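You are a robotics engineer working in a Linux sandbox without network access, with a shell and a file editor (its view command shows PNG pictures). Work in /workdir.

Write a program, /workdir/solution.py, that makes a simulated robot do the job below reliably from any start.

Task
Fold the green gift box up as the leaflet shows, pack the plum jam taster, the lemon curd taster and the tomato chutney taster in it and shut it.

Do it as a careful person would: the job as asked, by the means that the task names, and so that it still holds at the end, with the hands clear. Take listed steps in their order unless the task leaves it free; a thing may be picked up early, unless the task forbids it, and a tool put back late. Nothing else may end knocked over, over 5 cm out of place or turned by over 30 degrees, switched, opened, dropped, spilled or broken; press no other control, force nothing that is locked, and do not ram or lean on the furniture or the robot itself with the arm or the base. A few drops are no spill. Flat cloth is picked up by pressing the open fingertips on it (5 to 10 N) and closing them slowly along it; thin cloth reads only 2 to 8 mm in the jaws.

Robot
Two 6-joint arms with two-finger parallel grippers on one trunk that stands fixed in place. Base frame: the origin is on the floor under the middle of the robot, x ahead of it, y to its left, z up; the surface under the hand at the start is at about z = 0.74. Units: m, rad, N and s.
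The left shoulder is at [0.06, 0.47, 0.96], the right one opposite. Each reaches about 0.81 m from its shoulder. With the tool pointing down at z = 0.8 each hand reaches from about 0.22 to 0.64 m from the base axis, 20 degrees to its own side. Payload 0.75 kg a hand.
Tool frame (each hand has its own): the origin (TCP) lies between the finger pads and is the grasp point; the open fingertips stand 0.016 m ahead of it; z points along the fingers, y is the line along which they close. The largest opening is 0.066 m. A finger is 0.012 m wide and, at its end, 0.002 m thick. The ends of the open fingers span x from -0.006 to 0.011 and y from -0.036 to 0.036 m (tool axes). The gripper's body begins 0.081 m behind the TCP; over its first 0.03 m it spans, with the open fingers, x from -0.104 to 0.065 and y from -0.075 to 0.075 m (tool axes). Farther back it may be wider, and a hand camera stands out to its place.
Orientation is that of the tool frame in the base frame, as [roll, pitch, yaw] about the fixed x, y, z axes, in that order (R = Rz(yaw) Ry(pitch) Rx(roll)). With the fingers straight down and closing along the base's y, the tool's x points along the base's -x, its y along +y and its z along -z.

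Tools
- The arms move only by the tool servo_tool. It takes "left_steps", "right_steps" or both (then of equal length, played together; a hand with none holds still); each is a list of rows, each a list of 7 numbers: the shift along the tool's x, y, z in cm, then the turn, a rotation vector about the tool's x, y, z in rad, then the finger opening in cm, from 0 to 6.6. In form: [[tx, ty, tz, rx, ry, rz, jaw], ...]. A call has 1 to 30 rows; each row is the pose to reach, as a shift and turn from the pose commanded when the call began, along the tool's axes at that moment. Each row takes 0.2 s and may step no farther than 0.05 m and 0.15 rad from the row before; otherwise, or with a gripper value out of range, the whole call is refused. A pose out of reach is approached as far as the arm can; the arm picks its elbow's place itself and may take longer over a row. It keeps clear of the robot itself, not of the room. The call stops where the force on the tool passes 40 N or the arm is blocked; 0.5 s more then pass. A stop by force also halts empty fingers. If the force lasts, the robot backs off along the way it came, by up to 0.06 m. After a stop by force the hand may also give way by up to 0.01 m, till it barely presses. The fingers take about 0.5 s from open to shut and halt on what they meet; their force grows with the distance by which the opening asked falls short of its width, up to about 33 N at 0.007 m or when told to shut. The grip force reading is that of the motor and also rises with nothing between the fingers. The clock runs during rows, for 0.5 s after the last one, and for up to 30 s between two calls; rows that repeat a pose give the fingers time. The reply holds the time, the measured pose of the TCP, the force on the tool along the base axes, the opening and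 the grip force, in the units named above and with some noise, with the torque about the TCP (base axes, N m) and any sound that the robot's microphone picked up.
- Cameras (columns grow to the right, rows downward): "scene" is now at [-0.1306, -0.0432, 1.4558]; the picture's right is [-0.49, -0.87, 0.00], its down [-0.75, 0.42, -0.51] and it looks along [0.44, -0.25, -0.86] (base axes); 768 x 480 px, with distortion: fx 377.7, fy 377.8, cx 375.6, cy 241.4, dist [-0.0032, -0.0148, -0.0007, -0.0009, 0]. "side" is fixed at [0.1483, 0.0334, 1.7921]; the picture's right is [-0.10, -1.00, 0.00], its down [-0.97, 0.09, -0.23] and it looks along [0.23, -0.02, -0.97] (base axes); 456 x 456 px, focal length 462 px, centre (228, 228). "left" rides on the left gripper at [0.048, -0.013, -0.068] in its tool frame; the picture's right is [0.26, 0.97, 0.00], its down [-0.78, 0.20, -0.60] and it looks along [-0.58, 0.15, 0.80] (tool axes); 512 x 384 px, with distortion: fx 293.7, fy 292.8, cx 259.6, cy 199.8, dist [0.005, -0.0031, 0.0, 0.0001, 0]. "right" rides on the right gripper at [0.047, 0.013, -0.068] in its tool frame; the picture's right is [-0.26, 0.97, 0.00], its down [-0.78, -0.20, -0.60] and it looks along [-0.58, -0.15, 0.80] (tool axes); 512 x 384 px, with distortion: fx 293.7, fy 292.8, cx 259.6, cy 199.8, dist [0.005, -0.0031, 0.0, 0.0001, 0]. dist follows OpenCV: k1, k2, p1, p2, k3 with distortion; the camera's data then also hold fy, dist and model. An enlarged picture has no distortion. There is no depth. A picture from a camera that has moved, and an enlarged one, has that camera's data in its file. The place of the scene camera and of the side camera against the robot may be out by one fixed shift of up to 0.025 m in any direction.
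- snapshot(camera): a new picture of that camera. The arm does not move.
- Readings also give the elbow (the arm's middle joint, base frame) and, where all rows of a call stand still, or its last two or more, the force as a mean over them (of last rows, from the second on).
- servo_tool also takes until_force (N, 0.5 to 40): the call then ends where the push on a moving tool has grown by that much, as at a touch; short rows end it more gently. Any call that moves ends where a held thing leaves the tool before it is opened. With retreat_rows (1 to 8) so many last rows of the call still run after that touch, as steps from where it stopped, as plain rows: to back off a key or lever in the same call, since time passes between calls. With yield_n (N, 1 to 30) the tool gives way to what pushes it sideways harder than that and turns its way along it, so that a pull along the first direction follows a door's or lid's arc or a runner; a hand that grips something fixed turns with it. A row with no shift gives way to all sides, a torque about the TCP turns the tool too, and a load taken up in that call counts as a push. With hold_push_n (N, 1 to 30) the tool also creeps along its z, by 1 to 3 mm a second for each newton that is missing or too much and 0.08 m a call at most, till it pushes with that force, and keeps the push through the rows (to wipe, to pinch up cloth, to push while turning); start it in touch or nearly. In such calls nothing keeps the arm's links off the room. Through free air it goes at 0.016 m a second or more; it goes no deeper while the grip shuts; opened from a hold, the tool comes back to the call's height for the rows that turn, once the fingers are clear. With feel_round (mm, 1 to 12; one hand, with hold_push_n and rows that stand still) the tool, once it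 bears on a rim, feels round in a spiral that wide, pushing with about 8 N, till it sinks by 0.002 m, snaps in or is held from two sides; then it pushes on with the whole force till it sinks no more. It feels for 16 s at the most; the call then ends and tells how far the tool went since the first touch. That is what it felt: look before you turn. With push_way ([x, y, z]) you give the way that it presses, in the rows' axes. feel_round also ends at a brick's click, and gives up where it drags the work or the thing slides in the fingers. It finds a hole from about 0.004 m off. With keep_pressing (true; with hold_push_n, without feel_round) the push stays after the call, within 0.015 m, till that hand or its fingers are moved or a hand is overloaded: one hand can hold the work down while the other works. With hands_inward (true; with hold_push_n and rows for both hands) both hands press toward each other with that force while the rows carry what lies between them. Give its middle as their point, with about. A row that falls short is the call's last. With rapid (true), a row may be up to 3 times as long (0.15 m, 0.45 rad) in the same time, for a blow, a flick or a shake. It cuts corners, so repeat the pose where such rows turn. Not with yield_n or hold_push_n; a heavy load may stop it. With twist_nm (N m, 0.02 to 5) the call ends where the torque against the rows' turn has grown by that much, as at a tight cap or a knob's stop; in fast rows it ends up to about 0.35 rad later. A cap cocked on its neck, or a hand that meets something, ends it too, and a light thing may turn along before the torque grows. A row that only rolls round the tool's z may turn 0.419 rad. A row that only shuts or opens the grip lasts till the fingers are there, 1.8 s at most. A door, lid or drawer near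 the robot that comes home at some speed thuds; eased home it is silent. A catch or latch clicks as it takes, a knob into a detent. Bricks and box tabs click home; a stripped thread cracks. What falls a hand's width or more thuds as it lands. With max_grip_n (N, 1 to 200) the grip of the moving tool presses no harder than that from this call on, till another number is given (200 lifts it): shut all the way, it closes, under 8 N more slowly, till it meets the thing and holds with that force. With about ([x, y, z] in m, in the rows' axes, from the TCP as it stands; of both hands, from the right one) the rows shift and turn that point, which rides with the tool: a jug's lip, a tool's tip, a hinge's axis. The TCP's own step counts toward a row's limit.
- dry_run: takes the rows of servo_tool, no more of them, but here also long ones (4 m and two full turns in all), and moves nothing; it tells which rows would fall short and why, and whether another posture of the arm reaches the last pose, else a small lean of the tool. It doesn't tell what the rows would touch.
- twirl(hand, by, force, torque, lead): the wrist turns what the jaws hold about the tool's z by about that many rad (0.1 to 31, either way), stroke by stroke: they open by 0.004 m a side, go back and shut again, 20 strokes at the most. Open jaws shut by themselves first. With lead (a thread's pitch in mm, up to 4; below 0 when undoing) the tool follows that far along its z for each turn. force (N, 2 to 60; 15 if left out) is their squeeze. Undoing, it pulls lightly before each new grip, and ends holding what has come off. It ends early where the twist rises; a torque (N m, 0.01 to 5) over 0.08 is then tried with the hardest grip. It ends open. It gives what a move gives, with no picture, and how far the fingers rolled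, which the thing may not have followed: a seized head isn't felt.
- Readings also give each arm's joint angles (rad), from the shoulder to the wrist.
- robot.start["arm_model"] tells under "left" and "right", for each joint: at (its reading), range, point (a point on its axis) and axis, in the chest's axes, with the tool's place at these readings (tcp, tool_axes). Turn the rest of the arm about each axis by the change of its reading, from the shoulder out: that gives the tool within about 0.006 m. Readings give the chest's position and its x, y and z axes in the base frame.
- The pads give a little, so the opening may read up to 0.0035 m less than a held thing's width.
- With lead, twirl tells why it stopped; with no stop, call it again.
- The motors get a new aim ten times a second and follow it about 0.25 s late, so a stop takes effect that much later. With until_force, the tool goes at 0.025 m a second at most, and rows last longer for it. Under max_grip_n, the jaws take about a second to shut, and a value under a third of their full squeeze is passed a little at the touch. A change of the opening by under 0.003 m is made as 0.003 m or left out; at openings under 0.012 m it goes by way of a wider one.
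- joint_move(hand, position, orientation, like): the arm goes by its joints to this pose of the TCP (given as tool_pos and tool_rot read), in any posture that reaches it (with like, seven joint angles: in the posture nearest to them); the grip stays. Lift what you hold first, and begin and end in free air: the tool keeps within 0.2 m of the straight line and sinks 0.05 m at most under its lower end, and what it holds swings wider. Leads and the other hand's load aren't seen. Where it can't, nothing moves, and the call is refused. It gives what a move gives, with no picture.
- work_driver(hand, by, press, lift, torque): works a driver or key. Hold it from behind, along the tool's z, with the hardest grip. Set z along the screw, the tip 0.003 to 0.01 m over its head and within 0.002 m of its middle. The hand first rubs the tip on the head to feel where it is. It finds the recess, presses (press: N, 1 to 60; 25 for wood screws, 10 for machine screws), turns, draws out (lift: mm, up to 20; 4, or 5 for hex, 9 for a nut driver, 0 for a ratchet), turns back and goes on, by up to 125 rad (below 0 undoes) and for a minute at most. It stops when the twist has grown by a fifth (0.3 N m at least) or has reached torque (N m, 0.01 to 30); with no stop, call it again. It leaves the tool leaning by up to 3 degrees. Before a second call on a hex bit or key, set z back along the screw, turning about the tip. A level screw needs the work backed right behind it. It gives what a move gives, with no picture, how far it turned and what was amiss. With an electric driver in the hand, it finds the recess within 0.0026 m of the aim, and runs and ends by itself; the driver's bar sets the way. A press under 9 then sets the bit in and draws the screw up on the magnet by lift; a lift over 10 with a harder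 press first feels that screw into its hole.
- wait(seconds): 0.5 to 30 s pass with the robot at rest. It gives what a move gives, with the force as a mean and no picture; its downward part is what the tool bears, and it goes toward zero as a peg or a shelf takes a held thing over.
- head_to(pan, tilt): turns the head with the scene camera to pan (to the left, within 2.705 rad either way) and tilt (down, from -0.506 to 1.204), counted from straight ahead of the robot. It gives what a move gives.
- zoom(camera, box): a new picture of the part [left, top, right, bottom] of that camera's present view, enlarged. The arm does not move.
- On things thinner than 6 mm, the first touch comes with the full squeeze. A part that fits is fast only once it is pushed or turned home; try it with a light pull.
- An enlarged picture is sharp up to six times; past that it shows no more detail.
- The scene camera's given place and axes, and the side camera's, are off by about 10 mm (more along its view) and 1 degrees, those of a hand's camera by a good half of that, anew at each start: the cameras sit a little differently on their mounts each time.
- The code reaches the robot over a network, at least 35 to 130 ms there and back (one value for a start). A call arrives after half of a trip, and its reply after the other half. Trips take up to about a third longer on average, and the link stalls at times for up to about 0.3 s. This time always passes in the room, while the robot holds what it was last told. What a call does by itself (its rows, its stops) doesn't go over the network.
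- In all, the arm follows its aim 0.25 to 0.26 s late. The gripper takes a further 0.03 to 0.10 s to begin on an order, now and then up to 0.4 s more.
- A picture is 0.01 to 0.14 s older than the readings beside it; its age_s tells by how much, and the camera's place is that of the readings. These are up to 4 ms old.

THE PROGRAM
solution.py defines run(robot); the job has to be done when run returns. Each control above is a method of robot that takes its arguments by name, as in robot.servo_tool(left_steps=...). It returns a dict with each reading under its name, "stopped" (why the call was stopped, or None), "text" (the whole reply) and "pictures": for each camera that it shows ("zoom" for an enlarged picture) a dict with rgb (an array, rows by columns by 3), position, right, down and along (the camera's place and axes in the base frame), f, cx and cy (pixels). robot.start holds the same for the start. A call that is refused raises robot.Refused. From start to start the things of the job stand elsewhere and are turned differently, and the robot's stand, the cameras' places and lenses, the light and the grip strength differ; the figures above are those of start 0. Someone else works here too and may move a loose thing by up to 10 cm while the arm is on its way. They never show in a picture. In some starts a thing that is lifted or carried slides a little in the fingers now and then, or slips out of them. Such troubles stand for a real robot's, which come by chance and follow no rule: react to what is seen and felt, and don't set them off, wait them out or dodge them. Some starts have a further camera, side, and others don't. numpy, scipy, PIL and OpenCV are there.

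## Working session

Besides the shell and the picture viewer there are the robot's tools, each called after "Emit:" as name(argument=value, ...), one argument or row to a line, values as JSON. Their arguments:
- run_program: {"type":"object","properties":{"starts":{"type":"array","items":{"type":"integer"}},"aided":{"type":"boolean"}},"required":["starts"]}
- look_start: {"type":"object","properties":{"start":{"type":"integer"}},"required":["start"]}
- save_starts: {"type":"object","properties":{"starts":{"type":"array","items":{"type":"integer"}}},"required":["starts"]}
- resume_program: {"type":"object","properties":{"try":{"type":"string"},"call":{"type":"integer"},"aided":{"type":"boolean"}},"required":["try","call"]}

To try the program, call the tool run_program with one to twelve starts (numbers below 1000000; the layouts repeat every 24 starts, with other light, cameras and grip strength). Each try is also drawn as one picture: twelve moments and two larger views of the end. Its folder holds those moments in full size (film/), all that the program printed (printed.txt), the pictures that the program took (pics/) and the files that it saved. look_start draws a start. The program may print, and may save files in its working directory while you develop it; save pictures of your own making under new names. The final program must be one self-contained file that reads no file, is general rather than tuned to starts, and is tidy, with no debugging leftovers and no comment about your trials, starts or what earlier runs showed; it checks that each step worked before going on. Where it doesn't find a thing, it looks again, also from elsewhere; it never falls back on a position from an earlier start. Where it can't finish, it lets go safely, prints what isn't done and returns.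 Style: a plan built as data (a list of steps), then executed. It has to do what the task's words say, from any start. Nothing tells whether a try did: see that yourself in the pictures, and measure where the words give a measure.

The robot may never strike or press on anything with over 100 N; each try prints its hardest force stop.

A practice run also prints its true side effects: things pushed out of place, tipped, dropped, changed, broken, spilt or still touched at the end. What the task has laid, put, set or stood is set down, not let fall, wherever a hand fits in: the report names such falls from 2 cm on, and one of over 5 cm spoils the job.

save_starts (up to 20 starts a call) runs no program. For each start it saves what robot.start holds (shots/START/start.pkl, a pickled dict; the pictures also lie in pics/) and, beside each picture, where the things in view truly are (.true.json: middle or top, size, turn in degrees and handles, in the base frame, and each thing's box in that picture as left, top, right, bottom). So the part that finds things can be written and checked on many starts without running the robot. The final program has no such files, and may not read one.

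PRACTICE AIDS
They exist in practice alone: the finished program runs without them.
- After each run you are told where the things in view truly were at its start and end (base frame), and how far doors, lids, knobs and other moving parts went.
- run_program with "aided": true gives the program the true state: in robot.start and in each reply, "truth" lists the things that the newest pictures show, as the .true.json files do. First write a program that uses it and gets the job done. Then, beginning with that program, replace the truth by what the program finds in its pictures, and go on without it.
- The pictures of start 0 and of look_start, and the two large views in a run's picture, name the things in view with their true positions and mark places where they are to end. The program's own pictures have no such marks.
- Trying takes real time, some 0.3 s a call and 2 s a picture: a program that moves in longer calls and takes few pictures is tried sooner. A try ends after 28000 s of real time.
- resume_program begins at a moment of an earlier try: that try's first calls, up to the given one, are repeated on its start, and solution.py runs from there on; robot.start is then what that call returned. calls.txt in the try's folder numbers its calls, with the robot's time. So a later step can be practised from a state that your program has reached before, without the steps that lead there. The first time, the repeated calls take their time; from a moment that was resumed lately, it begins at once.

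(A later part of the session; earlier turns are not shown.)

Emit:
run_program(
  starts=[193,195,201,202,203,204,205,206,207,208,213,215],
  aided=false,
)

```text
start 193: the program ran to its end; ended at 1582 s after 1033 calls; force stops 1, the hardest at 47 N; side effects: none; picture: runs/125_start193/film.png
truly, at the start (base frame, m): green gift box middle [0.363, 0.147, 0.741], turned -58.0 degrees; plum jam taster middle [0.5, -0.157, 0.764], turned 157.0 degrees; green gift box inside top [0.367, 0.149, 0.743], turned -58.0 degrees; lemon curd taster middle [0.475, -0.215, 0.764], turned 157.0 degrees; tomato chutney taster middle [0.45, -0.273, 0.764], turned 157.0 degrees; taster tray middle [0.475, -0.215, 0.746], turned 157.0 degrees; green gift box front wall middle [0.288, 0.101, 0.741], turned to 0.0 degrees (shut 90.0, open 0.0); green gift box right front ear middle [0.349, 0.003, 0.741], turned to -0.0 degrees (shut 90.0, open 0.0); green gift box right inner wall middle [0.466, -0.021, 0.741], turned to 0.0 degrees (shut 90.0, open 0.0); green gift box left front ear middle [0.228, 0.199, 0.741], turned to -0.0 degrees (shut 90.0, open 0.0); green gift box right outer wall middle [0.429, 0.04, 0.741], turned to -0.0 degrees (shut 90.0, open 0.0); green gift box right wall top middle [0.448, 0.009, 0.741], turned to 0.0 degrees (shut 90.0, open 0.0); green gift box left outer wall middle [0.297, 0.254, 0.741], turned to -0.0 degrees (shut 90.0, open 0.0); green gift box back wall middle [0.439, 0.194, 0.741], turned to -0.0 degrees (shut 90.0, open 0.0); green gift box left wall top middle [0.278, 0.285, 0.741], turned to 0.0 degrees (shut 90.0, open 0.0); green gift box right back ear middle [0.498, 0.095, 0.741], turned to 0.0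 degrees (shut 90.0, open 0.0)
truly, at the end (base frame, m): green gift box middle [0.328, 0.107, 0.741], turned -90.0 degrees; plum jam taster middle [0.354, 0.107, 0.762], turned -157.0 degrees; green gift box inside top [0.332, 0.107, 0.743], turned -90.0 degrees; lemon curd taster middle [0.311, 0.139, 0.762], turned -154.0 degrees; tomato chutney taster middle [0.313, 0.074, 0.762], turned 162.0 degrees; green gift box left wall top middle [0.327, 0.197, 0.807], turned to 83.7 degrees (shut 90.0, open 0.0); green gift box left outer wall middle [0.327, 0.201, 0.774], turned to 89.6 degrees (shut 90.0, open 0.0); green gift box left front ear middle [0.295, 0.197, 0.773], turned to 89.8 degrees (shut 90.0, open 0.0); green gift box left inner wall middle [0.327, 0.194, 0.775], turned to 95.7 degrees (shut 90.0, open 0.0); green gift box left back ear middle [0.358, 0.198, 0.772], turned to 89.5 degrees (shut 90.0, open 0.0); green gift box left lid wing middle [0.328, 0.186, 0.782], turned to 97.5 degrees (shut 90.0, open 0.0)
truly, parts that move: green gift box front wall turns from 90 (shut) to 0 (open) degrees: 0 at the start, 0 to 147.1 on the way, 89.3 at the end; green gift box right front ear turns from 90 (shut) to 0 (open) degrees: -0 at the start, -27.9 to 159.8 on the way, 89.7 at the end; green gift box right inner wall turns from 90 (shut) to 0 (open) degrees: 0 at the start, -0.2 to 109.5 on the way, 98.5 at the end; green gift box left front ear turns from 90 (shut) to 0 (open) degrees: -0 at the start, -28 to 160.5 on the way, 89.8 at the end; green gift box right outer wall turns from 90 (shut) to 0 (open) degrees: -0 at the start, -0 to 90.9 on the way, 89.6 at the end; green gift box right wall top turns from 90 (shut) to 0 (open) degrees: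 0 at the start, 0 to 99.1 on the way, 80.8 at the end; green gift box left outer wall turns from 90 (shut) to 0 (open) degrees: -0 at the start, -0 to 91 on the way, 89.6 at the end; green gift box back wall turns from 90 (shut) to 0 (open) degrees: -0 at the start, -0 to 131.4 on the way, 91 at the end
Could not roll the left side wall in: a move was stopped in row 3 (left hand): the force on the tool passed its limit at 47 N (the readings are from after the stop); the commanded pose is now the measured one.
The box is packed and shut.

start 195: the program ran to its end; ended at 1479 s after 950 calls; force stops 0; side effects: none; picture: runs/125_start195/film.png
truly, at the start (base frame, m): green gift box middle [0.287, 0.039, 0.741], turned -79.0 degrees; plum jam taster middle [0.383, -0.381, 0.764], turned -17.0 degrees; green gift box inside top [0.291, 0.039, 0.743], turned -79.0 degrees; lemon curd taster middle [0.401, -0.321, 0.764], turned -17.0 degrees; tomato chutney taster middle [0.419, -0.261, 0.764], turned -17.0 degrees; green gift box right outer wall middle [0.311, -0.085, 0.741], turned to -0.0 degrees (shut 90.0, open 0.0); green gift box front wall middle [0.2, 0.022, 0.741], turned to 0.0 degrees (shut 90.0, open 0.0); green gift box back wall middle [0.375, 0.055, 0.741], turned to -0.0 degrees (shut 90.0, open 0.0); green gift box right front ear middle [0.223, -0.091, 0.741], turned to -0.0 degrees (shut 90.0, open 0.0); green gift box right wall top middle [0.317, -0.12, 0.741], turned to 0.0 degrees (shut 90.0, open 0.0); green gift box right back ear middle [0.395, -0.058, 0.741], turned to 0.0 degrees (shut 90.0, open 0.0); green gift box right inner wall middle [0.324, -0.155, 0.741], turned to 0.0 degrees (shut 90.0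, open 0.0); green gift box left outer wall middle [0.263, 0.162, 0.741], turned to -0.0 degrees (shut 90.0, open 0.0); green gift box lid middle [0.46, 0.072, 0.741], turned to -0.0 degrees (shut 90.0, open 0.0); green gift box left front ear middle [0.179, 0.135, 0.741], turned to -0.0 degrees (shut 90.0, open 0.0); green gift box right lid wing middle [0.48, -0.032, 0.741], turned to 0.0 degrees (shut 90.0, open 0.0)
truly, at the end (base frame, m): green gift box middle [0.338, 0.092, 0.741], turned -92.0 degrees; plum jam taster middle [0.362, 0.089, 0.762], turned -25.0 degrees; green gift box inside top [0.342, 0.092, 0.743], turned -92.0 degrees; lemon curd taster middle [0.327, 0.123, 0.762], turned -23.0 degrees; tomato chutney taster middle [0.32, 0.061, 0.762], turned -19.0 degrees; taster tray middle [0.401, -0.321, 0.746], turned -17.0 degrees; green gift box left wall top middle [0.342, 0.182, 0.807], turned to 83.0 degrees (shut 90.0, open 0.0); green gift box left outer wall middle [0.342, 0.186, 0.774], turned to 89.6 degrees (shut 90.0, open 0.0); green gift box left front ear middle [0.31, 0.184, 0.773], turned to 89.7 degrees (shut 90.0, open 0.0); green gift box left inner wall middle [0.342, 0.179, 0.775], turned to 96.3 degrees (shut 90.0, open 0.0); green gift box left lid wing middle [0.342, 0.171, 0.782], turned to 98.9 degrees (shut 90.0, open 0.0); green gift box left back ear middle [0.373, 0.181, 0.772], turned to 89.5 degrees (shut 90.0, open 0.0)
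truly, parts that move: green gift box right outer wall turns from 90 (shut) to 0 (open) degrees: -0 at the start, -0 to 90.7 on the way, 89.6 at the end; green gift box front wall turns from 90 (shut) to 0 (open) degrees: 0 at the start, 0 to 146.5 on the way, 89.3 at the end; green gift box back wall turns from 90 (shut) to 0 (open) degrees: -0 at the start, -0 to 132.9 on the way, 91 at the end; green gift box right front ear turns from 90 (shut) to 0 (open) degrees: -0 at the start, -27.9 to 156.6 on the way, 89.7 at the end; green gift box right wall top turns from 90 (shut) to 0 (open) degrees: 0 at the start, 0 to 98.8 on the way, 93.5 at the end; green gift box right back ear turns from 90 (shut) to 0 (open) degrees: 0 at the start, 0 to 149.5 on the way, 89.5 at the end; green gift box right inner wall turns from 90 (shut) to 0 (open) degrees: 0 at the start, -0.2 to 110.5 on the way, 85.8 at the end; green gift box left outer wall turns from 90 (shut) to 0 (open) degrees: -0 at the start, -0 to 90.7 on the way, 89.6 at the end
The box is packed and shut.

start 201: the program ran to its end; ended at 1464 s after 940 calls; force stops 0; side effects: none; picture: runs/125_start201/film.png
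truly, at the start (base frame, m): green gift box middle [0.268, 0.207, 0.741], turned -104.0 degrees; plum jam taster middle [0.335, -0.226, 0.764], turned -89.0 degrees; green gift box inside top [0.272, 0.206, 0.743], turned -104.0 degrees; lemon curd taster middle [0.398, -0.225, 0.764], turned -89.0 degrees; tomato chutney taster middle [0.461, -0.224, 0.764], turned -89.0 degrees; taster tray middle [0.398, -0.225, 0.746], turned -89.0 degrees; green gift box right back ear middle [0.326, 0.075, 0.741], turned to 0.0 degrees (shut 90.0, open 0.0); green gift box back wall middle [0.355, 0.186, 0.741], turned to -0.0 degrees (shut 90.0, open 0.0); green gift box right lid wing middle [0.414, 0.062, 0.741], turned to 0.0 degrees (shut 90.0, open 0.0); green gift box right outer wall middle [0.238, 0.085, 0.741], turned to -0.0 degrees (shut 90.0, open 0.0); green gift box right inner wall middle [0.221, 0.016, 0.741], turned to 0.0 degrees (shut 90.0, open 0.0); green gift box right wall top middle [0.229, 0.05, 0.741], turned to 0.0 degrees (shut 90.0, open 0.0); green gift box lid middle [0.439, 0.165, 0.741], turned to -0.0 degrees (shut 90.0, open 0.0); green gift box right front ear middle [0.155, 0.117, 0.741], turned to -0.0 degrees (shut 90.0, open 0.0); green gift box front wall middle [0.182, 0.228, 0.741], turned to 0.0 degrees (shut 90.0, open 0.0); green gift box tuck flap middle [0.521, 0.145, 0.741], turned to -0.0 degrees (shut 90.0, open 0.0)
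truly, at the end (base frame, m): green gift box middle [0.334, 0.099, 0.741], turned -88.0 degrees; plum jam taster middle [0.366, 0.105, 0.762], turned -102.0 degrees; green gift box inside top [0.338, 0.099, 0.743], turned -88.0 degrees; lemon curd taster middle [0.32, 0.129, 0.762], turned -89.0 degrees; tomato chutney taster middle [0.335, 0.068, 0.762], turned -78.0 degrees; green gift box left wall top middle [0.33, 0.189, 0.806], turned to 90.8 degrees (shut 90.0, open 0.0); green gift box left outer wall middle [0.33, 0.192, 0.774], turned to 89.6 degrees (shut 90.0, open 0.0); green gift box left front ear middle [0.299, 0.188, 0.773], turned to 89.5 degrees (shut 90.0, open 0.0); green gift box left back ear middle [0.361, 0.19, 0.772], turned to 89.5 degrees (shut 90.0, open 0.0); green gift box left inner wall middle [0.331, 0.185, 0.774], turned to 88.6 degrees (shut 90.0, open 0.0); green gift box left lid wing middle [0.332, 0.178, 0.781], turned to 96.4 degrees (shut 90.0, open 0.0); taster tray middle [0.398, -0.225, 0.746], turned -89.0 degrees
truly, parts that move: green gift box right back ear turns from 90 (shut) to 0 (open) degrees: 0 at the start, 0 to 143.7 on the way, 89.5 at the end; green gift box back wall turns from 90 (shut) to 0 (open) degrees: -0 at the start, -0 to 131.7 on the way, 91 at the end; green gift box right lid wing turns from 90 (shut) to 0 (open) degrees: 0 at the start, -1.6 to 167.7 on the way, 99.7 at the end; green gift box right outer wall turns from 90 (shut) to 0 (open) degrees: -0 at the start, -0 to 91.1 on the way, 89.6 at the end; green gift box right inner wall turns from 90 (shut) to 0 (open) degrees: 0 at the start, -0.2 to 110.2 on the way, 98.3 at the end; green gift box right wall top turns from 90 (shut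) to 0 (open) degrees: 0 at the start, 0 to 98.6 on the way, 81 at the end; green gift box lid turns from 90 (shut) to 0 (open) degrees: -0 at the start, -2.8 to 90.3 on the way, 90.3 at the end; green gift box right front ear turns from 90 (shut) to 0 (open) degrees: -0 at the start, -26.9 to 170.5 on the way, 89.5 at the end
The box is packed and shut.

start 202: the program ran to its end; ended at 1586 s after 1048 calls; force stops 1, the hardest at 46 N; side effects: none; picture: runs/125_start202/film.png
truly, at the start (base frame, m): green gift box middle [0.32, 0.215, 0.741], turned -61.0 degrees; plum jam taster middle [0.262, -0.201, 0.764], turned -23.0 degrees; green gift box inside top [0.324, 0.217, 0.743], turned -61.0 degrees; lemon curd taster middle [0.287, -0.143, 0.764], turned -23.0 degrees; tomato chutney taster middle [0.312, -0.086, 0.764], turned -23.0 degrees; green gift box back wall middle [0.398, 0.258, 0.741], turned to -0.0 degrees (shut 90.0, open 0.0); green gift box right back ear middle [0.453, 0.157, 0.741], turned to 0.0 degrees (shut 90.0, open 0.0); green gift box right outer wall middle [0.381, 0.105, 0.741], turned to -0.0 degrees (shut 90.0, open 0.0); green gift box front wall middle [0.243, 0.172, 0.741], turned to 0.0 degrees (shut 90.0, open 0.0); green gift box left back ear middle [0.341, 0.358, 0.741], turned to 0.0 degrees (shut 90.0, open 0.0); green gift box lid middle [0.475, 0.301, 0.741], turned to -0.0 degrees (shut 90.0, open 0.0); green gift box right wall top middle [0.399, 0.074, 0.741], turned to 0.0 degrees (shut 90.0, open 0.0); green gift box left outer wall middle [0.259, 0.325, 0.741], turned to -0.0 degrees (shut 90.0, open 0.0); green gift box right front ear middle [0.299, 0.072, 0.741], turned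 to -0.0 degrees (shut 90.0, open 0.0); green gift box right lid wing middle [0.526, 0.208, 0.741], turned to 0.0 degrees (shut 90.0, open 0.0); green gift box left front ear middle [0.188, 0.273, 0.741], turned to -0.0 degrees (shut 90.0, open 0.0)
truly, at the end (base frame, m): green gift box middle [0.341, 0.096, 0.741], turned -89.0 degrees; plum jam taster middle [0.365, 0.098, 0.762], turned 77.0 degrees; green gift box inside top [0.345, 0.096, 0.743], turned -89.0 degrees; lemon curd taster middle [0.325, 0.128, 0.762], turned 63.0 degrees; tomato chutney taster middle [0.329, 0.064, 0.762], turned -56.0 degrees; green gift box left wall top middle [0.339, 0.186, 0.807], turned to 88.6 degrees (shut 90.0, open 0.0); green gift box left outer wall middle [0.339, 0.19, 0.774], turned to 89.6 degrees (shut 90.0, open 0.0); green gift box left front ear middle [0.307, 0.185, 0.773], turned to 89.9 degrees (shut 90.0, open 0.0); green gift box left inner wall middle [0.339, 0.183, 0.775], turned to 90.8 degrees (shut 90.0, open 0.0); green gift box left back ear middle [0.37, 0.187, 0.772], turned to 90.0 degrees (shut 90.0, open 0.0); green gift box left lid wing middle [0.34, 0.175, 0.781], turned to 97.9 degrees (shut 90.0, open 0.0)
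truly, parts that move: green gift box back wall turns from 90 (shut) to 0 (open) degrees: -0 at the start, -0 to 133.4 on the way, 91 at the end; green gift box right back ear turns from 90 (shut) to 0 (open) degrees: 0 at the start, 0 to 152.3 on the way, 89.5 at the end; green gift box right outer wall turns from 90 (shut) to 0 (open) degrees: -0 at the start, -0 to 91 on the way, 89.6 at the end; green gift box front wall turns from 90 (shut) to 0 (open) degrees: 0 at the start, 0 to 147.6 on the way, 89.3 at the end; green gift box left back ear turns from 90 (shut) to 0 (open) degrees: 0 at the start, -2.2 to 156.3 on the way, 90 at the end; green gift box lid turns from 90 (shut) to 0 (open) degrees: -0 at the start, -1.6 to 90.4 on the way, 90.4 at the end; green gift box right wall top turns from 90 (shut) to 0 (open) degrees: 0 at the start, 0 to 99.5 on the way, 93.6 at the end; green gift box left outer wall turns from 90 (shut) to 0 (open) degrees: -0 at the start, -0 to 91 on the way, 89.6 at the end
Could not roll the right side wall in: the wall does not roll in.
Could not roll the left side wall in: a move was stopped in row 3 (left hand): the force on the tool passed its limit at 46 N (the readings are from after the stop); the commanded pose is now the measured one.
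The box is packed and shut.

start 203: the program ran to its end; ended at 1598 s after 1055 calls; force stops 0; side effects: none; picture: runs/125_start203/film.png
truly, at the start (base frame, m): green gift box middle [0.306, 0.1, 0.741], turned -57.0 degrees; plum jam taster middle [0.467, -0.242, 0.764], turned 82.0 degrees; green gift box inside top [0.31, 0.102, 0.743], turned -57.0 degrees; lemon curd taster middle [0.405, -0.233, 0.764], turned 82.0 degrees; tomato chutney taster middle [0.343, -0.225, 0.764], turned 82.0 degrees; green gift box front wall middle [0.232, 0.052, 0.741], turned to 0.0 degrees (shut 90.0, open 0.0); taster tray middle [0.405, -0.233, 0.746], turned 82.0 degrees; green gift box left front ear middle [0.17, 0.149, 0.741], turned to -0.0 degrees (shut 90.0, open 0.0); green gift box back wall middle [0.381, 0.148, 0.741], turned to -0.0 degrees (shut 90.0, open 0.0); green gift box left outer wall middle [0.238, 0.206, 0.741], turned to -0.0 degrees (shut 90.0, open 0.0); green gift box right front ear middle [0.295, -0.044, 0.741], turned to -0.0 degrees (shut 90.0, open 0.0); green gift box right outer wall middle [0.375, -0.006, 0.741], turned to -0.0 degrees (shut 90.0, open 0.0); green gift box left wall top middle [0.219, 0.236, 0.741], turned to 0.0 degrees (shut 90.0, open 0.0); green gift box left back ear middle [0.318, 0.244, 0.741], turned to 0.0 degrees (shut 90.0, open 0.0); green gift box right wall top middle [0.394, -0.036, 0.741], turned to 0.0 degrees (shut 90.0, open 0.0); green gift box right back ear middle [0.442, 0.05, 0.741], turned to 0.0 degrees (shut 90.0, open 0.0)
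truly, at the end (base frame, m): green gift box middle [0.341, 0.098, 0.741], turned -89.0 degrees; plum jam taster middle [0.372, 0.101, 0.762], turned 89.0 degrees; green gift box inside top [0.345, 0.098, 0.743], turned -89.0 degrees; lemon curd taster middle [0.328, 0.127, 0.762], turned 80.0 degrees; tomato chutney taster middle [0.342, 0.065, 0.762], turned 80.0 degrees; green gift box left wall top middle [0.339, 0.188, 0.807], turned to 86.4 degrees (shut 90.0, open 0.0); green gift box left outer wall middle [0.339, 0.191, 0.774], turned to 89.6 degrees (shut 90.0, open 0.0); taster tray middle [0.405, -0.233, 0.746], turned 82.0 degrees; green gift box left front ear middle [0.307, 0.187, 0.773], turned to 89.5 degrees (shut 90.0, open 0.0); green gift box left inner wall middle [0.339, 0.184, 0.775], turned to 93.0 degrees (shut 90.0, open 0.0); green gift box left back ear middle [0.37, 0.188, 0.772], turned to 89.5 degrees (shut 90.0, open 0.0); green gift box left lid wing middle [0.34, 0.176, 0.782], turned to 98.4 degrees (shut 90.0, open 0.0)
truly, parts that move: green gift box front wall turns from 90 (shut) to 0 (open) degrees: 0 at the start, 0 to 147 on the way, 89.3 at the end; green gift box left front ear turns from 90 (shut) to 0 (open) degrees: -0 at the start, -27.9 to 157.6 on the way, 89.5 at the end; green gift box back wall turns from 90 (shut) to 0 (open) degrees: -0 at the start, -0 to 131.5 on the way, 91.1 at the end; green gift box left outer wall turns from 90 (shut) to 0 (open) degrees: -0 at the start, -0 to 90.9 on the way, 89.6 at the end; green gift box right front ear turns from 90 (shut) to 0 (open) degrees: -0 at the start, -27.9 to 160.3 on the way, 89.8 at the end; green gift box right outer wall turns from 90 (shut) to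 0 (open) degrees: -0 at the start, -0 to 90.4 on the way, 89.6 at the end; green gift box left wall top turns from 90 (shut) to 0 (open) degrees: 0 at the start, 0 to 98.3 on the way, 86.4 at the end; green gift box left back ear turns from 90 (shut) to 0 (open) degrees: 0 at the start, -2.4 to 156.3 on the way, 89.5 at the end
Could not lift the rim of the right side wall: the right inner crease stands at -7 degrees, the right top crease stands at 8 degrees, the right outer crease stands at -0 degrees.
The box is packed and shut.

start 204: the program ran to its end; ended at 1531 s after 954 calls; force stops 0; side effects: none; picture: runs/125_start204/film.png
truly, at the start (base frame, m): green gift box middle [0.297, 0.208, 0.741], turned -96.0 degrees; plum jam taster middle [0.361, -0.191, 0.764], turned 77.0 degrees; green gift box inside top [0.301, 0.207, 0.743], turned -96.0 degrees; lemon curd taster middle [0.3, -0.177, 0.764], turned 77.0 degrees; tomato chutney taster middle [0.239, -0.163, 0.764], turned 77.0 degrees; green gift box back wall middle [0.386, 0.199, 0.741], turned to -0.0 degrees (shut 90.0, open 0.0); green gift box lid middle [0.473, 0.19, 0.741], turned to -0.0 degrees (shut 90.0, open 0.0); green gift box left lid wing middle [0.483, 0.296, 0.741], turned to 0.0 degrees (shut 90.0, open 0.0); green gift box left back ear middle [0.396, 0.314, 0.741], turned to 0.0 degrees (shut 90.0, open 0.0); green gift box tuck flap middle [0.556, 0.182, 0.741], turned to -0.0 degrees (shut 90.0, open 0.0); green gift box right lid wing middle [0.463, 0.085, 0.741], turned to 0.0 degrees (shut 90.0, open 0.0); green gift box right back ear middle [0.373, 0.085, 0.741], turned to 0.0 degrees (shut 90.0, open 0.0); green gift box left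 outer wall middle [0.309, 0.333, 0.741], turned to -0.0 degrees (shut 90.0, open 0.0); taster tray middle [0.3, -0.177, 0.746], turned 77.0 degrees; green gift box left wall top middle [0.313, 0.369, 0.741], turned to 0.0 degrees (shut 90.0, open 0.0); green gift box right outer wall middle [0.285, 0.082, 0.741], turned to -0.0 degrees (shut 90.0, open 0.0)
truly, at the end (base frame, m): green gift box middle [0.342, 0.098, 0.741], turned -91.0 degrees; plum jam taster middle [0.371, 0.103, 0.762], turned 75.0 degrees; green gift box inside top [0.346, 0.098, 0.743], turned -91.0 degrees; lemon curd taster middle [0.327, 0.132, 0.762], turned 127.0 degrees; tomato chutney taster middle [0.334, 0.07, 0.762], turned -159.0 degrees; green gift box left wall top middle [0.343, 0.188, 0.806], turned to 90.4 degrees (shut 90.0, open 0.0); green gift box left outer wall middle [0.343, 0.192, 0.774], turned to 89.6 degrees (shut 90.0, open 0.0); green gift box left front ear middle [0.311, 0.189, 0.773], turned to 89.5 degrees (shut 90.0, open 0.0); green gift box left inner wall middle [0.343, 0.185, 0.774], turned to 88.9 degrees (shut 90.0, open 0.0); green gift box left lid wing middle [0.343, 0.177, 0.781], turned to 98.6 degrees (shut 90.0, open 0.0); green gift box left back ear middle [0.374, 0.188, 0.772], turned to 89.5 degrees (shut 90.0, open 0.0)
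truly, parts that move: green gift box back wall turns from 90 (shut) to 0 (open) degrees: -0 at the start, -0 to 131.6 on the way, 91 at the end; green gift box lid turns from 90 (shut) to 0 (open) degrees: -0 at the start, -3 to 90.4 on the way, 90.4 at the end; green gift box left lid wing turns from 90 (shut) to 0 (open) degrees: 0 at the start, -5.4 to 165.8 on the way, 98.6 at the end; green gift box left back ear turns from 90 (shut) to 0 (open) degrees: 0 at the start, -2.6 to 141.3 on the way, 89.5 at the end; green gift box tuck flap turns from 90 (shut) to 0 (open) degrees: -0 at the start, -0 to 134.4 on the way, 89.2 at the end; green gift box right lid wing turns from 90 (shut) to 0 (open) degrees: 0 at the start, -1.3 to 167 on the way, 99.5 at the end; green gift box right back ear turns from 90 (shut) to 0 (open) degrees: 0 at the start, 0 to 149.1 on the way, 89.5 at the end; green gift box left outer wall turns from 90 (shut) to 0 (open) degrees: -0 at the start, -0 to 90.5 on the way, 89.6 at the end
The box is packed and shut.

start 205: the program ran to its end; ended at 1602 s after 1069 calls; force stops 0; side effects: none; picture: runs/125_start205/film.png
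truly, at the start (base frame, m): green gift box middle [0.348, 0.19, 0.741], turned -106.0 degrees; plum jam taster middle [0.263, -0.189, 0.764], turned -61.0 degrees; green gift box inside top [0.352, 0.189, 0.743], turned -106.0 degrees; lemon curd taster middle [0.318, -0.158, 0.764], turned -61.0 degrees; tomato chutney taster middle [0.372, -0.127, 0.764], turned -61.0 degrees; taster tray middle [0.318, -0.158, 0.746], turned -61.0 degrees; green gift box back wall middle [0.434, 0.165, 0.741], turned to -0.0 degrees (shut 90.0, open 0.0); green gift box left outer wall middle [0.384, 0.311, 0.741], turned to -0.0 degrees (shut 90.0, open 0.0); green gift box left back ear middle [0.465, 0.276, 0.741], turned to 0.0 degrees (shut 90.0, open 0.0); green gift box front wall middle [0.263, 0.215, 0.741], turned to 0.0 degrees (shut 90.0, open 0.0); green gift box left wall top middle [0.394, 0.345, 0.741], turned to 0.0 degrees (shut 90.0, open 0.0); green gift box left front ear middle [0.297, 0.325, 0.741], turned to -0.0 degrees (shut 90.0, open 0.0); green gift box right inner wall middle [0.293, 0.001, 0.741], turned to 0.0 degrees (shut 90.0, open 0.0); green gift box left inner wall middle [0.404, 0.379, 0.741], turned to 0.0 degrees (shut 90.0, open 0.0); green gift box lid middle [0.517, 0.14, 0.741], turned to -0.0 degrees (shut 90.0, open 0.0); green gift box left lid wing middle [0.548, 0.242, 0.741], turned to 0.0 degrees (shut 90.0, open 0.0)
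truly, at the end (base frame, m): green gift box middle [0.343, 0.101, 0.741], turned -87.0 degrees; plum jam taster middle [0.375, 0.104, 0.762], turned 73.0 degrees; green gift box inside top [0.347, 0.101, 0.743], turned -87.0 degrees; lemon curd taster middle [0.332, 0.132, 0.762], turned -88.0 degrees; tomato chutney taster middle [0.343, 0.068, 0.762], turned -67.0 degrees; green gift box left wall top middle [0.339, 0.191, 0.807], turned to 90.3 degrees (shut 90.0, open 0.0); green gift box left outer wall middle [0.339, 0.195, 0.774], turned to 89.6 degrees (shut 90.0, open 0.0); green gift box left front ear middle [0.307, 0.19, 0.773], turned to 89.5 degrees (shut 90.0, open 0.0); green gift box left inner wall middle [0.339, 0.187, 0.774], turned to 89.0 degrees (shut 90.0, open 0.0); green gift box left back ear middle [0.37, 0.193, 0.772], turned to 89.5 degrees (shut 90.0, open 0.0); green gift box left lid wing middle [0.34, 0.181, 0.781], turned to 95.3 degrees (shut 90.0, open 0.0)
truly, parts that move: green gift box back wall turns from 90 (shut) to 0 (open) degrees: -0 at the start, -0 to 131.5 on the way, 90.9 at the end; green gift box left outer wall turns from 90 (shut) to 0 (open) degrees: -0 at the start, -0 to 90.6 on the way, 89.6 at the end; green gift box left back ear turns from 90 (shut) to 0 (open) degrees: 0 at the start, -2.1 to 153.5 on the way, 89.5 at the end; green gift box front wall turns from 90 (shut) to 0 (open) degrees: 0 at the start, 0 to 147.2 on the way, 89.4 at the end; green gift box left wall top turns from 90 (shut) to 0 (open) degrees: 0 at the start, 0 to 99 on the way, 90.3 at the end; green gift box left front ear turns from 90 (shut) to 0 (open) degrees: -0 at the start, -28.5 to 158.1 on the way, 89.5 at the end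; green gift box right inner wall turns from 90 (shut) to 0 (open) degrees: 0 at the start, -0.2 to 108.4 on the way, 89.8 at the end; green gift box left inner wall turns from 90 (shut) to 0 (open) degrees: 0 at the start, 0 to 106.9 on the way, 89 at the end
Could not roll the left side wall in: the wall does not roll in.
The box is packed and shut.

start 206: the program ran to its end; ended at 1475 s after 974 calls; force stops 0; side effects: none; picture: runs/125_start206/film.png
truly, at the start (base frame, m): green gift box middle [0.36, 0.194, 0.741], turned -109.0 degrees; plum jam taster middle [0.39, -0.149, 0.764], turned -128.0 degrees; green gift box inside top [0.364, 0.193, 0.743], turned -109.0 degrees; lemon curd taster middle [0.44, -0.187, 0.764], turned -128.0 degrees; tomato chutney taster middle [0.49, -0.226, 0.764], turned -128.0 degrees; green gift box right outer wall middle [0.32, 0.075, 0.741], turned to -0.0 degrees (shut 90.0, open 0.0); green gift box right wall top middle [0.309, 0.04, 0.741], turned to 0.0 degrees (shut 90.0, open 0.0); green gift box right back ear middle [0.407, 0.057, 0.741], turned to 0.0 degrees (shut 90.0, open 0.0); green gift box right front ear middle [0.24, 0.113, 0.741], turned to -0.0 degrees (shut 90.0, open 0.0); green gift box right inner wall middle [0.297, 0.007, 0.741], turned to 0.0 degrees (shut 90.0, open 0.0); green gift box back wall middle [0.444, 0.166, 0.741], turned to -0.0 degrees (shut 90.0, open 0.0); green gift box front wall middle [0.276, 0.222, 0.741], turned to 0.0 degrees (shut 90.0, open 0.0); green gift box right lid wing middle [0.494, 0.037, 0.741], turned to 0.0 degrees (shut 90.0, open 0.0); green gift box lid middle [0.527, 0.138, 0.741], turned to -0.0 degrees (shut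 90.0, open 0.0); green gift box left outer wall middle [0.4, 0.313, 0.741], turned to -0.0 degrees (shut 90.0, open 0.0); green gift box left back ear middle [0.48, 0.275, 0.741], turned to 0.0 degrees (shut 90.0, open 0.0)
truly, at the end (base frame, m): green gift box middle [0.353, 0.099, 0.741], turned -90.0 degrees; plum jam taster middle [0.386, 0.103, 0.762], turned -134.0 degrees; green gift box inside top [0.357, 0.099, 0.743], turned -90.0 degrees; lemon curd taster middle [0.342, 0.132, 0.762], turned -130.0 degrees; tomato chutney taster middle [0.363, 0.067, 0.762], turned -115.0 degrees; green gift box left wall top middle [0.352, 0.189, 0.807], turned to 82.7 degrees (shut 90.0, open 0.0); green gift box left outer wall middle [0.352, 0.193, 0.774], turned to 89.6 degrees (shut 90.0, open 0.0); green gift box left front ear middle [0.321, 0.189, 0.773], turned to 89.7 degrees (shut 90.0, open 0.0); green gift box left inner wall middle [0.353, 0.186, 0.775], turned to 96.6 degrees (shut 90.0, open 0.0); green gift box left lid wing middle [0.353, 0.178, 0.781], turned to 96.5 degrees (shut 90.0, open 0.0); green gift box left back ear middle [0.383, 0.19, 0.772], turned to 89.5 degrees (shut 90.0, open 0.0)
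truly, parts that move: green gift box right outer wall turns from 90 (shut) to 0 (open) degrees: -0 at the start, -0 to 90.6 on the way, 89.6 at the end; green gift box right wall top turns from 90 (shut) to 0 (open) degrees: 0 at the start, 0 to 99.3 on the way, 81.1 at the end; green gift box right back ear turns from 90 (shut) to 0 (open) degrees: 0 at the start, 0 to 146.9 on the way, 89.5 at the end; green gift box right front ear turns from 90 (shut) to 0 (open) degrees: -0 at the start, -28.7 to 157.8 on the way, 89.5 at the end; green gift box right inner wall turns from 90 (shut) to 0 (open) degrees: 0 at the start, -0.2 to 110.6 on the way, 98.2 at the end; green gift box back wall turns from 90 (shut) to 0 (open) degrees: -0 at the start, -0 to 131.8 on the way, 91.1 at the end; green gift box front wall turns from 90 (shut) to 0 (open) degrees: 0 at the start, 0 to 147.3 on the way, 89.3 at the end; green gift box right lid wing turns from 90 (shut) to 0 (open) degrees: 0 at the start, -1.3 to 166.8 on the way, 97.2 at the end
The box is packed and shut.

start 207: the program ran to its end; ended at 1518 s after 1029 calls; force stops 0; side effects: none; picture: runs/125_start207/film.png
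truly, at the start (base frame, m): green gift box middle [0.275, -0.005, 0.741], turned -116.0 degrees; plum jam taster middle [0.41, -0.322, 0.764], turned 72.0 degrees; green gift box inside top [0.278, -0.007, 0.743], turned -116.0 degrees; lemon curd taster middle [0.35, -0.303, 0.764], turned 72.0 degrees; tomato chutney taster middle [0.29, -0.284, 0.764], turned 72.0 degrees; green gift box back wall middle [0.355, -0.044, 0.741], turned to -0.0 degrees (shut 90.0, open 0.0); green gift box right outer wall middle [0.219, -0.118, 0.741], turned to -0.0 degrees (shut 90.0, open 0.0); green gift box right back ear middle [0.302, -0.147, 0.741], turned to 0.0 degrees (shut 90.0, open 0.0); green gift box front wall middle [0.195, 0.035, 0.741], turned to 0.0 degrees (shut 90.0, open 0.0); green gift box right wall top middle [0.203, -0.15, 0.741], turned to 0.0 degrees (shut 90.0, open 0.0); green gift box left outer wall middle [0.331, 0.108, 0.741], turned to -0.0 degrees (shut 90.0, open 0.0); green gift box lid middle [0.433, -0.083, 0.741], turned to -0.0 degrees (shut 90.0, open 0.0); green gift box left back ear middle [0.404, 0.059, 0.741], turned to 0.0 degrees (shut 90.0, open 0.0); green gift box right inner wall middle [0.187, -0.181, 0.741], turned to 0.0 degrees (shut 90.0, open 0.0); green gift box right lid wing middle [0.386, -0.178, 0.741], turned to 0.0 degrees (shut 90.0, open 0.0); green gift box left front ear middle [0.247, 0.137, 0.741], turned to -0.0 degrees (shut 90.0, open 0.0)
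truly, at the end (base frame, m): green gift box middle [0.348, 0.1, 0.741], turned -90.0 degrees; plum jam taster middle [0.374, 0.099, 0.762], turned 81.0 degrees; green gift box inside top [0.352, 0.1, 0.743], turned -90.0 degrees; lemon curd taster middle [0.333, 0.13, 0.762], turned 73.0 degrees; tomato chutney taster middle [0.333, 0.068, 0.762], turned 135.0 degrees; taster tray middle [0.35, -0.303, 0.746], turned 72.0 degrees; green gift box left wall top middle [0.347, 0.19, 0.807], turned to 86.5 degrees (shut 90.0, open 0.0); green gift box left outer wall middle [0.347, 0.193, 0.774], turned to 89.6 degrees (shut 90.0, open 0.0); green gift box left front ear middle [0.315, 0.19, 0.773], turned to 89.7 degrees (shut 90.0, open 0.0); green gift box left inner wall middle [0.347, 0.186, 0.775], turned to 92.8 degrees (shut 90.0, open 0.0); green gift box left lid wing middle [0.348, 0.179, 0.781], turned to 97.0 degrees (shut 90.0, open 0.0); green gift box left back ear middle [0.378, 0.19, 0.772], turned to 89.5 degrees (shut 90.0, open 0.0)
truly, parts that move: green gift box back wall turns from 90 (shut) to 0 (open) degrees: -0 at the start, -0 to 134.3 on the way, 91.1 at the end; green gift box right outer wall turns from 90 (shut) to 0 (open) degrees: -0 at the start, -0 to 90.5 on the way, 89.6 at the end; green gift box right back ear turns from 90 (shut) to 0 (open) degrees: 0 at the start, -0.2 to 143.3 on the way, 89.5 at the end; green gift box front wall turns from 90 (shut) to 0 (open) degrees: 0 at the start, 0 to 148.2 on the way, 89.3 at the end; green gift box right wall top turns from 90 (shut) to 0 (open) degrees: 0 at the start, 0 to 99.1 on the way, 93.6 at the end; green gift box left outer wall turns from 90 (shut) to 0 (open) degrees: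 -0 at the start, -0 to 90.8 on the way, 89.6 at the end; green gift box lid turns from 90 (shut) to 0 (open) degrees: -0 at the start, -1.6 to 90.4 on the way, 90.3 at the end; green gift box left back ear turns from 90 (shut) to 0 (open) degrees: 0 at the start, -2.5 to 152.4 on the way, 89.5 at the end
The box is packed and shut.

start 208: the program ran to its end; ended at 1466 s after 917 calls; force stops 0; side effects: none; picture: runs/125_start208/film.png
truly, at the start (base frame, m): green gift box middle [0.287, 0.163, 0.741], turned -100.0 degrees; plum jam taster middle [0.338, -0.117, 0.764], turned -164.0 degrees; green gift box inside top [0.291, 0.162, 0.743], turned -100.0 degrees; lemon curd taster middle [0.356, -0.177, 0.764], turned -164.0 degrees; tomato chutney taster middle [0.374, -0.238, 0.764], turned -164.0 degrees; taster tray middle [0.356, -0.177, 0.746], turned -164.0 degrees; green gift box right inner wall middle [0.252, -0.031, 0.741], turned to 0.0 degrees (shut 90.0, open 0.0); green gift box right wall top middle [0.259, 0.003, 0.741], turned to 0.0 degrees (shut 90.0, open 0.0); green gift box right back ear middle [0.353, 0.034, 0.741], turned to 0.0 degrees (shut 90.0, open 0.0); green gift box right outer wall middle [0.265, 0.039, 0.741], turned to -0.0 degrees (shut 90.0, open 0.0); green gift box right lid wing middle [0.442, 0.027, 0.741], turned to 0.0 degrees (shut 90.0, open 0.0); green gift box front wall middle [0.2, 0.178, 0.741], turned to 0.0 degrees (shut 90.0, open 0.0); green gift box right front ear middle [0.181, 0.065, 0.741], turned to -0.0 degrees (shut 90.0, open 0.0); green gift box back wall middle [0.375, 0.147, 0.741], turned to -0.0 degrees (shut 90.0, open 0.0); green gift box left outer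 wall middle [0.31, 0.287, 0.741], turned to -0.0 degrees (shut 90.0, open 0.0); green gift box left front ear middle [0.221, 0.291, 0.741], turned to -0.0 degrees (shut 90.0, open 0.0)
truly, at the end (base frame, m): green gift box middle [0.336, 0.094, 0.741], turned -90.0 degrees; plum jam taster middle [0.364, 0.096, 0.762], turned -153.0 degrees; green gift box inside top [0.34, 0.094, 0.743], turned -90.0 degrees; lemon curd taster middle [0.322, 0.124, 0.762], turned -157.0 degrees; tomato chutney taster middle [0.322, 0.063, 0.762], turned -169.0 degrees; green gift box left wall top middle [0.337, 0.184, 0.807], turned to 83.8 degrees (shut 90.0, open 0.0); green gift box left outer wall middle [0.337, 0.188, 0.774], turned to 89.6 degrees (shut 90.0, open 0.0); green gift box left front ear middle [0.305, 0.184, 0.773], turned to 89.5 degrees (shut 90.0, open 0.0); green gift box left inner wall middle [0.337, 0.18, 0.775], turned to 95.5 degrees (shut 90.0, open 0.0); green gift box left lid wing middle [0.337, 0.173, 0.782], turned to 96.4 degrees (shut 90.0, open 0.0); green gift box left back ear middle [0.367, 0.184, 0.772], turned to 89.5 degrees (shut 90.0, open 0.0)
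truly, parts that move: green gift box right inner wall turns from 90 (shut) to 0 (open) degrees: 0 at the start, -0.2 to 110.2 on the way, 98.4 at the end; green gift box right wall top turns from 90 (shut) to 0 (open) degrees: 0 at the start, 0 to 99.8 on the way, 80.9 at the end; green gift box right back ear turns from 90 (shut) to 0 (open) degrees: 0 at the start, 0 to 146.8 on the way, 89.5 at the end; green gift box right outer wall turns from 90 (shut) to 0 (open) degrees: -0 at the start, -0 to 90.6 on the way, 89.6 at the end; green gift box right lid wing turns from 90 (shut) to 0 (open) degrees: 0 at the start, -1.1 to 166.7 on the way, 99.2 at the end; green gift box front wall turns from 90 (shut) to 0 (open) degrees: 0 at the start, 0 to 147.4 on the way, 89.2 at the end; green gift box right front ear turns from 90 (shut) to 0 (open) degrees: -0 at the start, -29.1 to 157.4 on the way, 89.5 at the end; green gift box back wall turns from 90 (shut) to 0 (open) degrees: -0 at the start, -0 to 131.8 on the way, 91.1 at the end
The box is packed and shut.

start 213: the program ran to its end; ended at 1617 s after 1073 calls; force stops 0; side effects: none; picture: runs/125_start213/film.png
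truly, at the start (base frame, m): green gift box middle [0.374, 0.273, 0.741], turned -106.0 degrees; plum jam taster middle [0.426, -0.208, 0.764], turned 3.0 degrees; green gift box inside top [0.378, 0.272, 0.743], turned -106.0 degrees; lemon curd taster middle [0.423, -0.145, 0.764], turned 3.0 degrees; tomato chutney taster middle [0.42, -0.082, 0.764], turned 3.0 degrees; green gift box right outer wall middle [0.339, 0.152, 0.741], turned to -0.0 degrees (shut 90.0, open 0.0); taster tray middle [0.423, -0.145, 0.746], turned 3.0 degrees; green gift box right back ear middle [0.426, 0.138, 0.741], turned to 0.0 degrees (shut 90.0, open 0.0); green gift box right wall top middle [0.328, 0.118, 0.741], turned to 0.0 degrees (shut 90.0, open 0.0); green gift box right front ear middle [0.258, 0.187, 0.741], turned to -0.0 degrees (shut 90.0, open 0.0); green gift box back wall middle [0.46, 0.248, 0.741], turned to -0.0 degrees (shut 90.0, open 0.0); green gift box front wall middle [0.289, 0.298, 0.741], turned to 0.0 degrees (shut 90.0, open 0.0); green gift box right inner wall middle [0.319, 0.084, 0.741], turned to 0.0 degrees (shut 90.0, open 0.0); green gift box right lid wing middle [0.514, 0.121, 0.741], turned to 0.0 degrees (shut 90.0, open 0.0); green gift box lid middle [0.543, 0.223, 0.741], turned to -0.0 degrees (shut 90.0, open 0.0); green gift box left outer wall middle [0.409, 0.394, 0.741], turned to -0.0 degrees (shut 90.0, open 0.0)
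truly, at the end (base frame, m): green gift box middle [0.342, 0.094, 0.741], turned -89.0 degrees; plum jam taster middle [0.366, 0.096, 0.762], turned -21.0 degrees; green gift box inside top [0.346, 0.094, 0.743], turned -89.0 degrees; lemon curd taster middle [0.326, 0.125, 0.762], turned -17.0 degrees; tomato chutney taster middle [0.327, 0.064, 0.762], turned -12.0 degrees; green gift box left wall top middle [0.34, 0.184, 0.807], turned to 88.4 degrees (shut 90.0, open 0.0); green gift box left lid wing middle [0.337, 0.172, 0.82], turned to 98.7 degrees (shut 90.0, open 0.0); green gift box left outer wall middle [0.34, 0.187, 0.774], turned to 89.6 degrees (shut 90.0, open 0.0); green gift box left front ear middle [0.309, 0.183, 0.772], turned to 89.5 degrees (shut 90.0, open 0.0); green gift box left inner wall middle [0.34, 0.18, 0.775], turned to 91.0 degrees (shut 90.0, open 0.0); green gift box left back ear middle [0.37, 0.185, 0.772], turned to 89.5 degrees (shut 90.0, open 0.0)
truly, parts that move: green gift box right outer wall turns from 90 (shut) to 0 (open) degrees: -0 at the start, -0 to 90.7 on the way, 89.6 at the end; green gift box right back ear turns from 90 (shut) to 0 (open) degrees: 0 at the start, 0 to 138.8 on the way, 89.5 at the end; green gift box right wall top turns from 90 (shut) to 0 (open) degrees: 0 at the start, 0 to 97.7 on the way, 93.1 at the end; green gift box right front ear turns from 90 (shut) to 0 (open) degrees: -0 at the start, -27.9 to 160.8 on the way, 89.5 at the end; green gift box back wall turns from 90 (shut) to 0 (open) degrees: -0 at the start, -0 to 131.1 on the way, 91 at the end; green gift box front wall turns from 90 (shut) to 0 (open) degrees: 0 at the start, 0 to 146.9 on the way, 90.8 at the end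; green gift box right inner wall turns from 90 (shut) to 0 (open) degrees: 0 at the start, -0.2 to 110.6 on the way, 86.3 at the end; green gift box right lid wing turns from 90 (shut) to 0 (open) degrees: 0 at the start, -0.4 to 167.5 on the way, 99.6 at the end
Could not shut the lid: the lid crease stands at 69 degrees.
Could not shut the lid: the lid crease stands at 69 degrees.
Could not shut the lid: the lid crease stands at 69 degrees.
Could not shut the lid: the lid crease stands at 66 degrees.
Not done: shut the lid; press the lid home

start 215: the program ran to its end; ended at 1602 s after 1067 calls; force stops 0; side effects: none; picture: runs/125_start215/film.png
truly, at the start (base frame, m): green gift box middle [0.353, 0.077, 0.741], turned -74.0 degrees; plum jam taster middle [0.374, -0.285, 0.764], turned -74.0 degrees; green gift box inside top [0.357, 0.078, 0.743], turned -74.0 degrees; lemon curd taster middle [0.434, -0.267, 0.764], turned -74.0 degrees; tomato chutney taster middle [0.495, -0.25, 0.764], turned -74.0 degrees; green gift box front wall middle [0.267, 0.053, 0.741], turned to 0.0 degrees (shut 90.0, open 0.0); green gift box right outer wall middle [0.386, -0.044, 0.741], turned to -0.0 degrees (shut 90.0, open 0.0); green gift box right front ear middle [0.299, -0.057, 0.741], turned to -0.0 degrees (shut 90.0, open 0.0); green gift box back wall middle [0.439, 0.101, 0.741], turned to -0.0 degrees (shut 90.0, open 0.0); taster tray middle [0.434, -0.267, 0.746], turned -74.0 degrees; green gift box right wall top middle [0.396, -0.079, 0.741], turned to 0.0 degrees (shut 90.0, open 0.0); green gift box right back ear middle [0.468, -0.01, 0.741], turned to 0.0 degrees (shut 90.0, open 0.0); green gift box right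 inner wall middle [0.405, -0.113, 0.741], turned to 0.0 degrees (shut 90.0, open 0.0); green gift box left outer wall middle [0.319, 0.198, 0.741], turned to -0.0 degrees (shut 90.0, open 0.0); green gift box left front ear middle [0.237, 0.164, 0.741], turned to -0.0 degrees (shut 90.0, open 0.0); green gift box left back ear middle [0.406, 0.211, 0.741], turned to 0.0 degrees (shut 90.0, open 0.0)
truly, at the end (base frame, m): green gift box middle [0.334, 0.099, 0.741], turned -90.0 degrees; plum jam taster middle [0.359, 0.098, 0.762], turned -74.0 degrees; green gift box inside top [0.338, 0.099, 0.743], turned -90.0 degrees; lemon curd taster middle [0.321, 0.129, 0.762], turned -73.0 degrees; tomato chutney taster middle [0.32, 0.066, 0.762], turned -69.0 degrees; green gift box left wall top middle [0.334, 0.189, 0.806], turned to 91.5 degrees (shut 90.0, open 0.0); taster tray middle [0.434, -0.267, 0.746], turned -74.0 degrees; green gift box left outer wall middle [0.334, 0.192, 0.774], turned to 89.6 degrees (shut 90.0, open 0.0); green gift box left front ear middle [0.302, 0.189, 0.773], turned to 89.7 degrees (shut 90.0, open 0.0); green gift box left inner wall middle [0.334, 0.185, 0.774], turned to 87.9 degrees (shut 90.0, open 0.0); green gift box left lid wing middle [0.335, 0.178, 0.781], turned to 96.3 degrees (shut 90.0, open 0.0); green gift box left back ear middle [0.365, 0.189, 0.772], turned to 89.5 degrees (shut 90.0, open 0.0)
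truly, parts that move: green gift box front wall turns from 90 (shut) to 0 (open) degrees: 0 at the start, 0 to 146.7 on the way, 89.2 at the end; green gift box right outer wall turns from 90 (shut) to 0 (open) degrees: -0 at the start, -0 to 90.5 on the way, 89.6 at the end; green gift box right front ear turns from 90 (shut) to 0 (open) degrees: -0 at the start, -27.9 to 155.4 on the way, 89.5 at the end; green gift box back wall turns from 90 (shut) to 0 (open) degrees: -0 at the start, -0 to 133 on the way, 91.1 at the end; green gift box right wall top turns from 90 (shut) to 0 (open) degrees: 0 at the start, 0 to 99.7 on the way, 89.6 at the end; green gift box right back ear turns from 90 (shut) to 0 (open) degrees: 0 at the start, 0 to 146.5 on the way, 89.5 at the end; green gift box right inner wall turns from 90 (shut) to 0 (open) degrees: 0 at the start, 0 to 109.7 on the way, 89.8 at the end; green gift box left outer wall turns from 90 (shut) to 0 (open) degrees: -0 at the start, -0 to 90.6 on the way, 89.6 at the end
Could not lift the rim of the right side wall: the right inner crease stands at 5 degrees, the right top crease stands at -1 degrees, the right outer crease stands at 1 degrees.
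The box is packed and shut.
```

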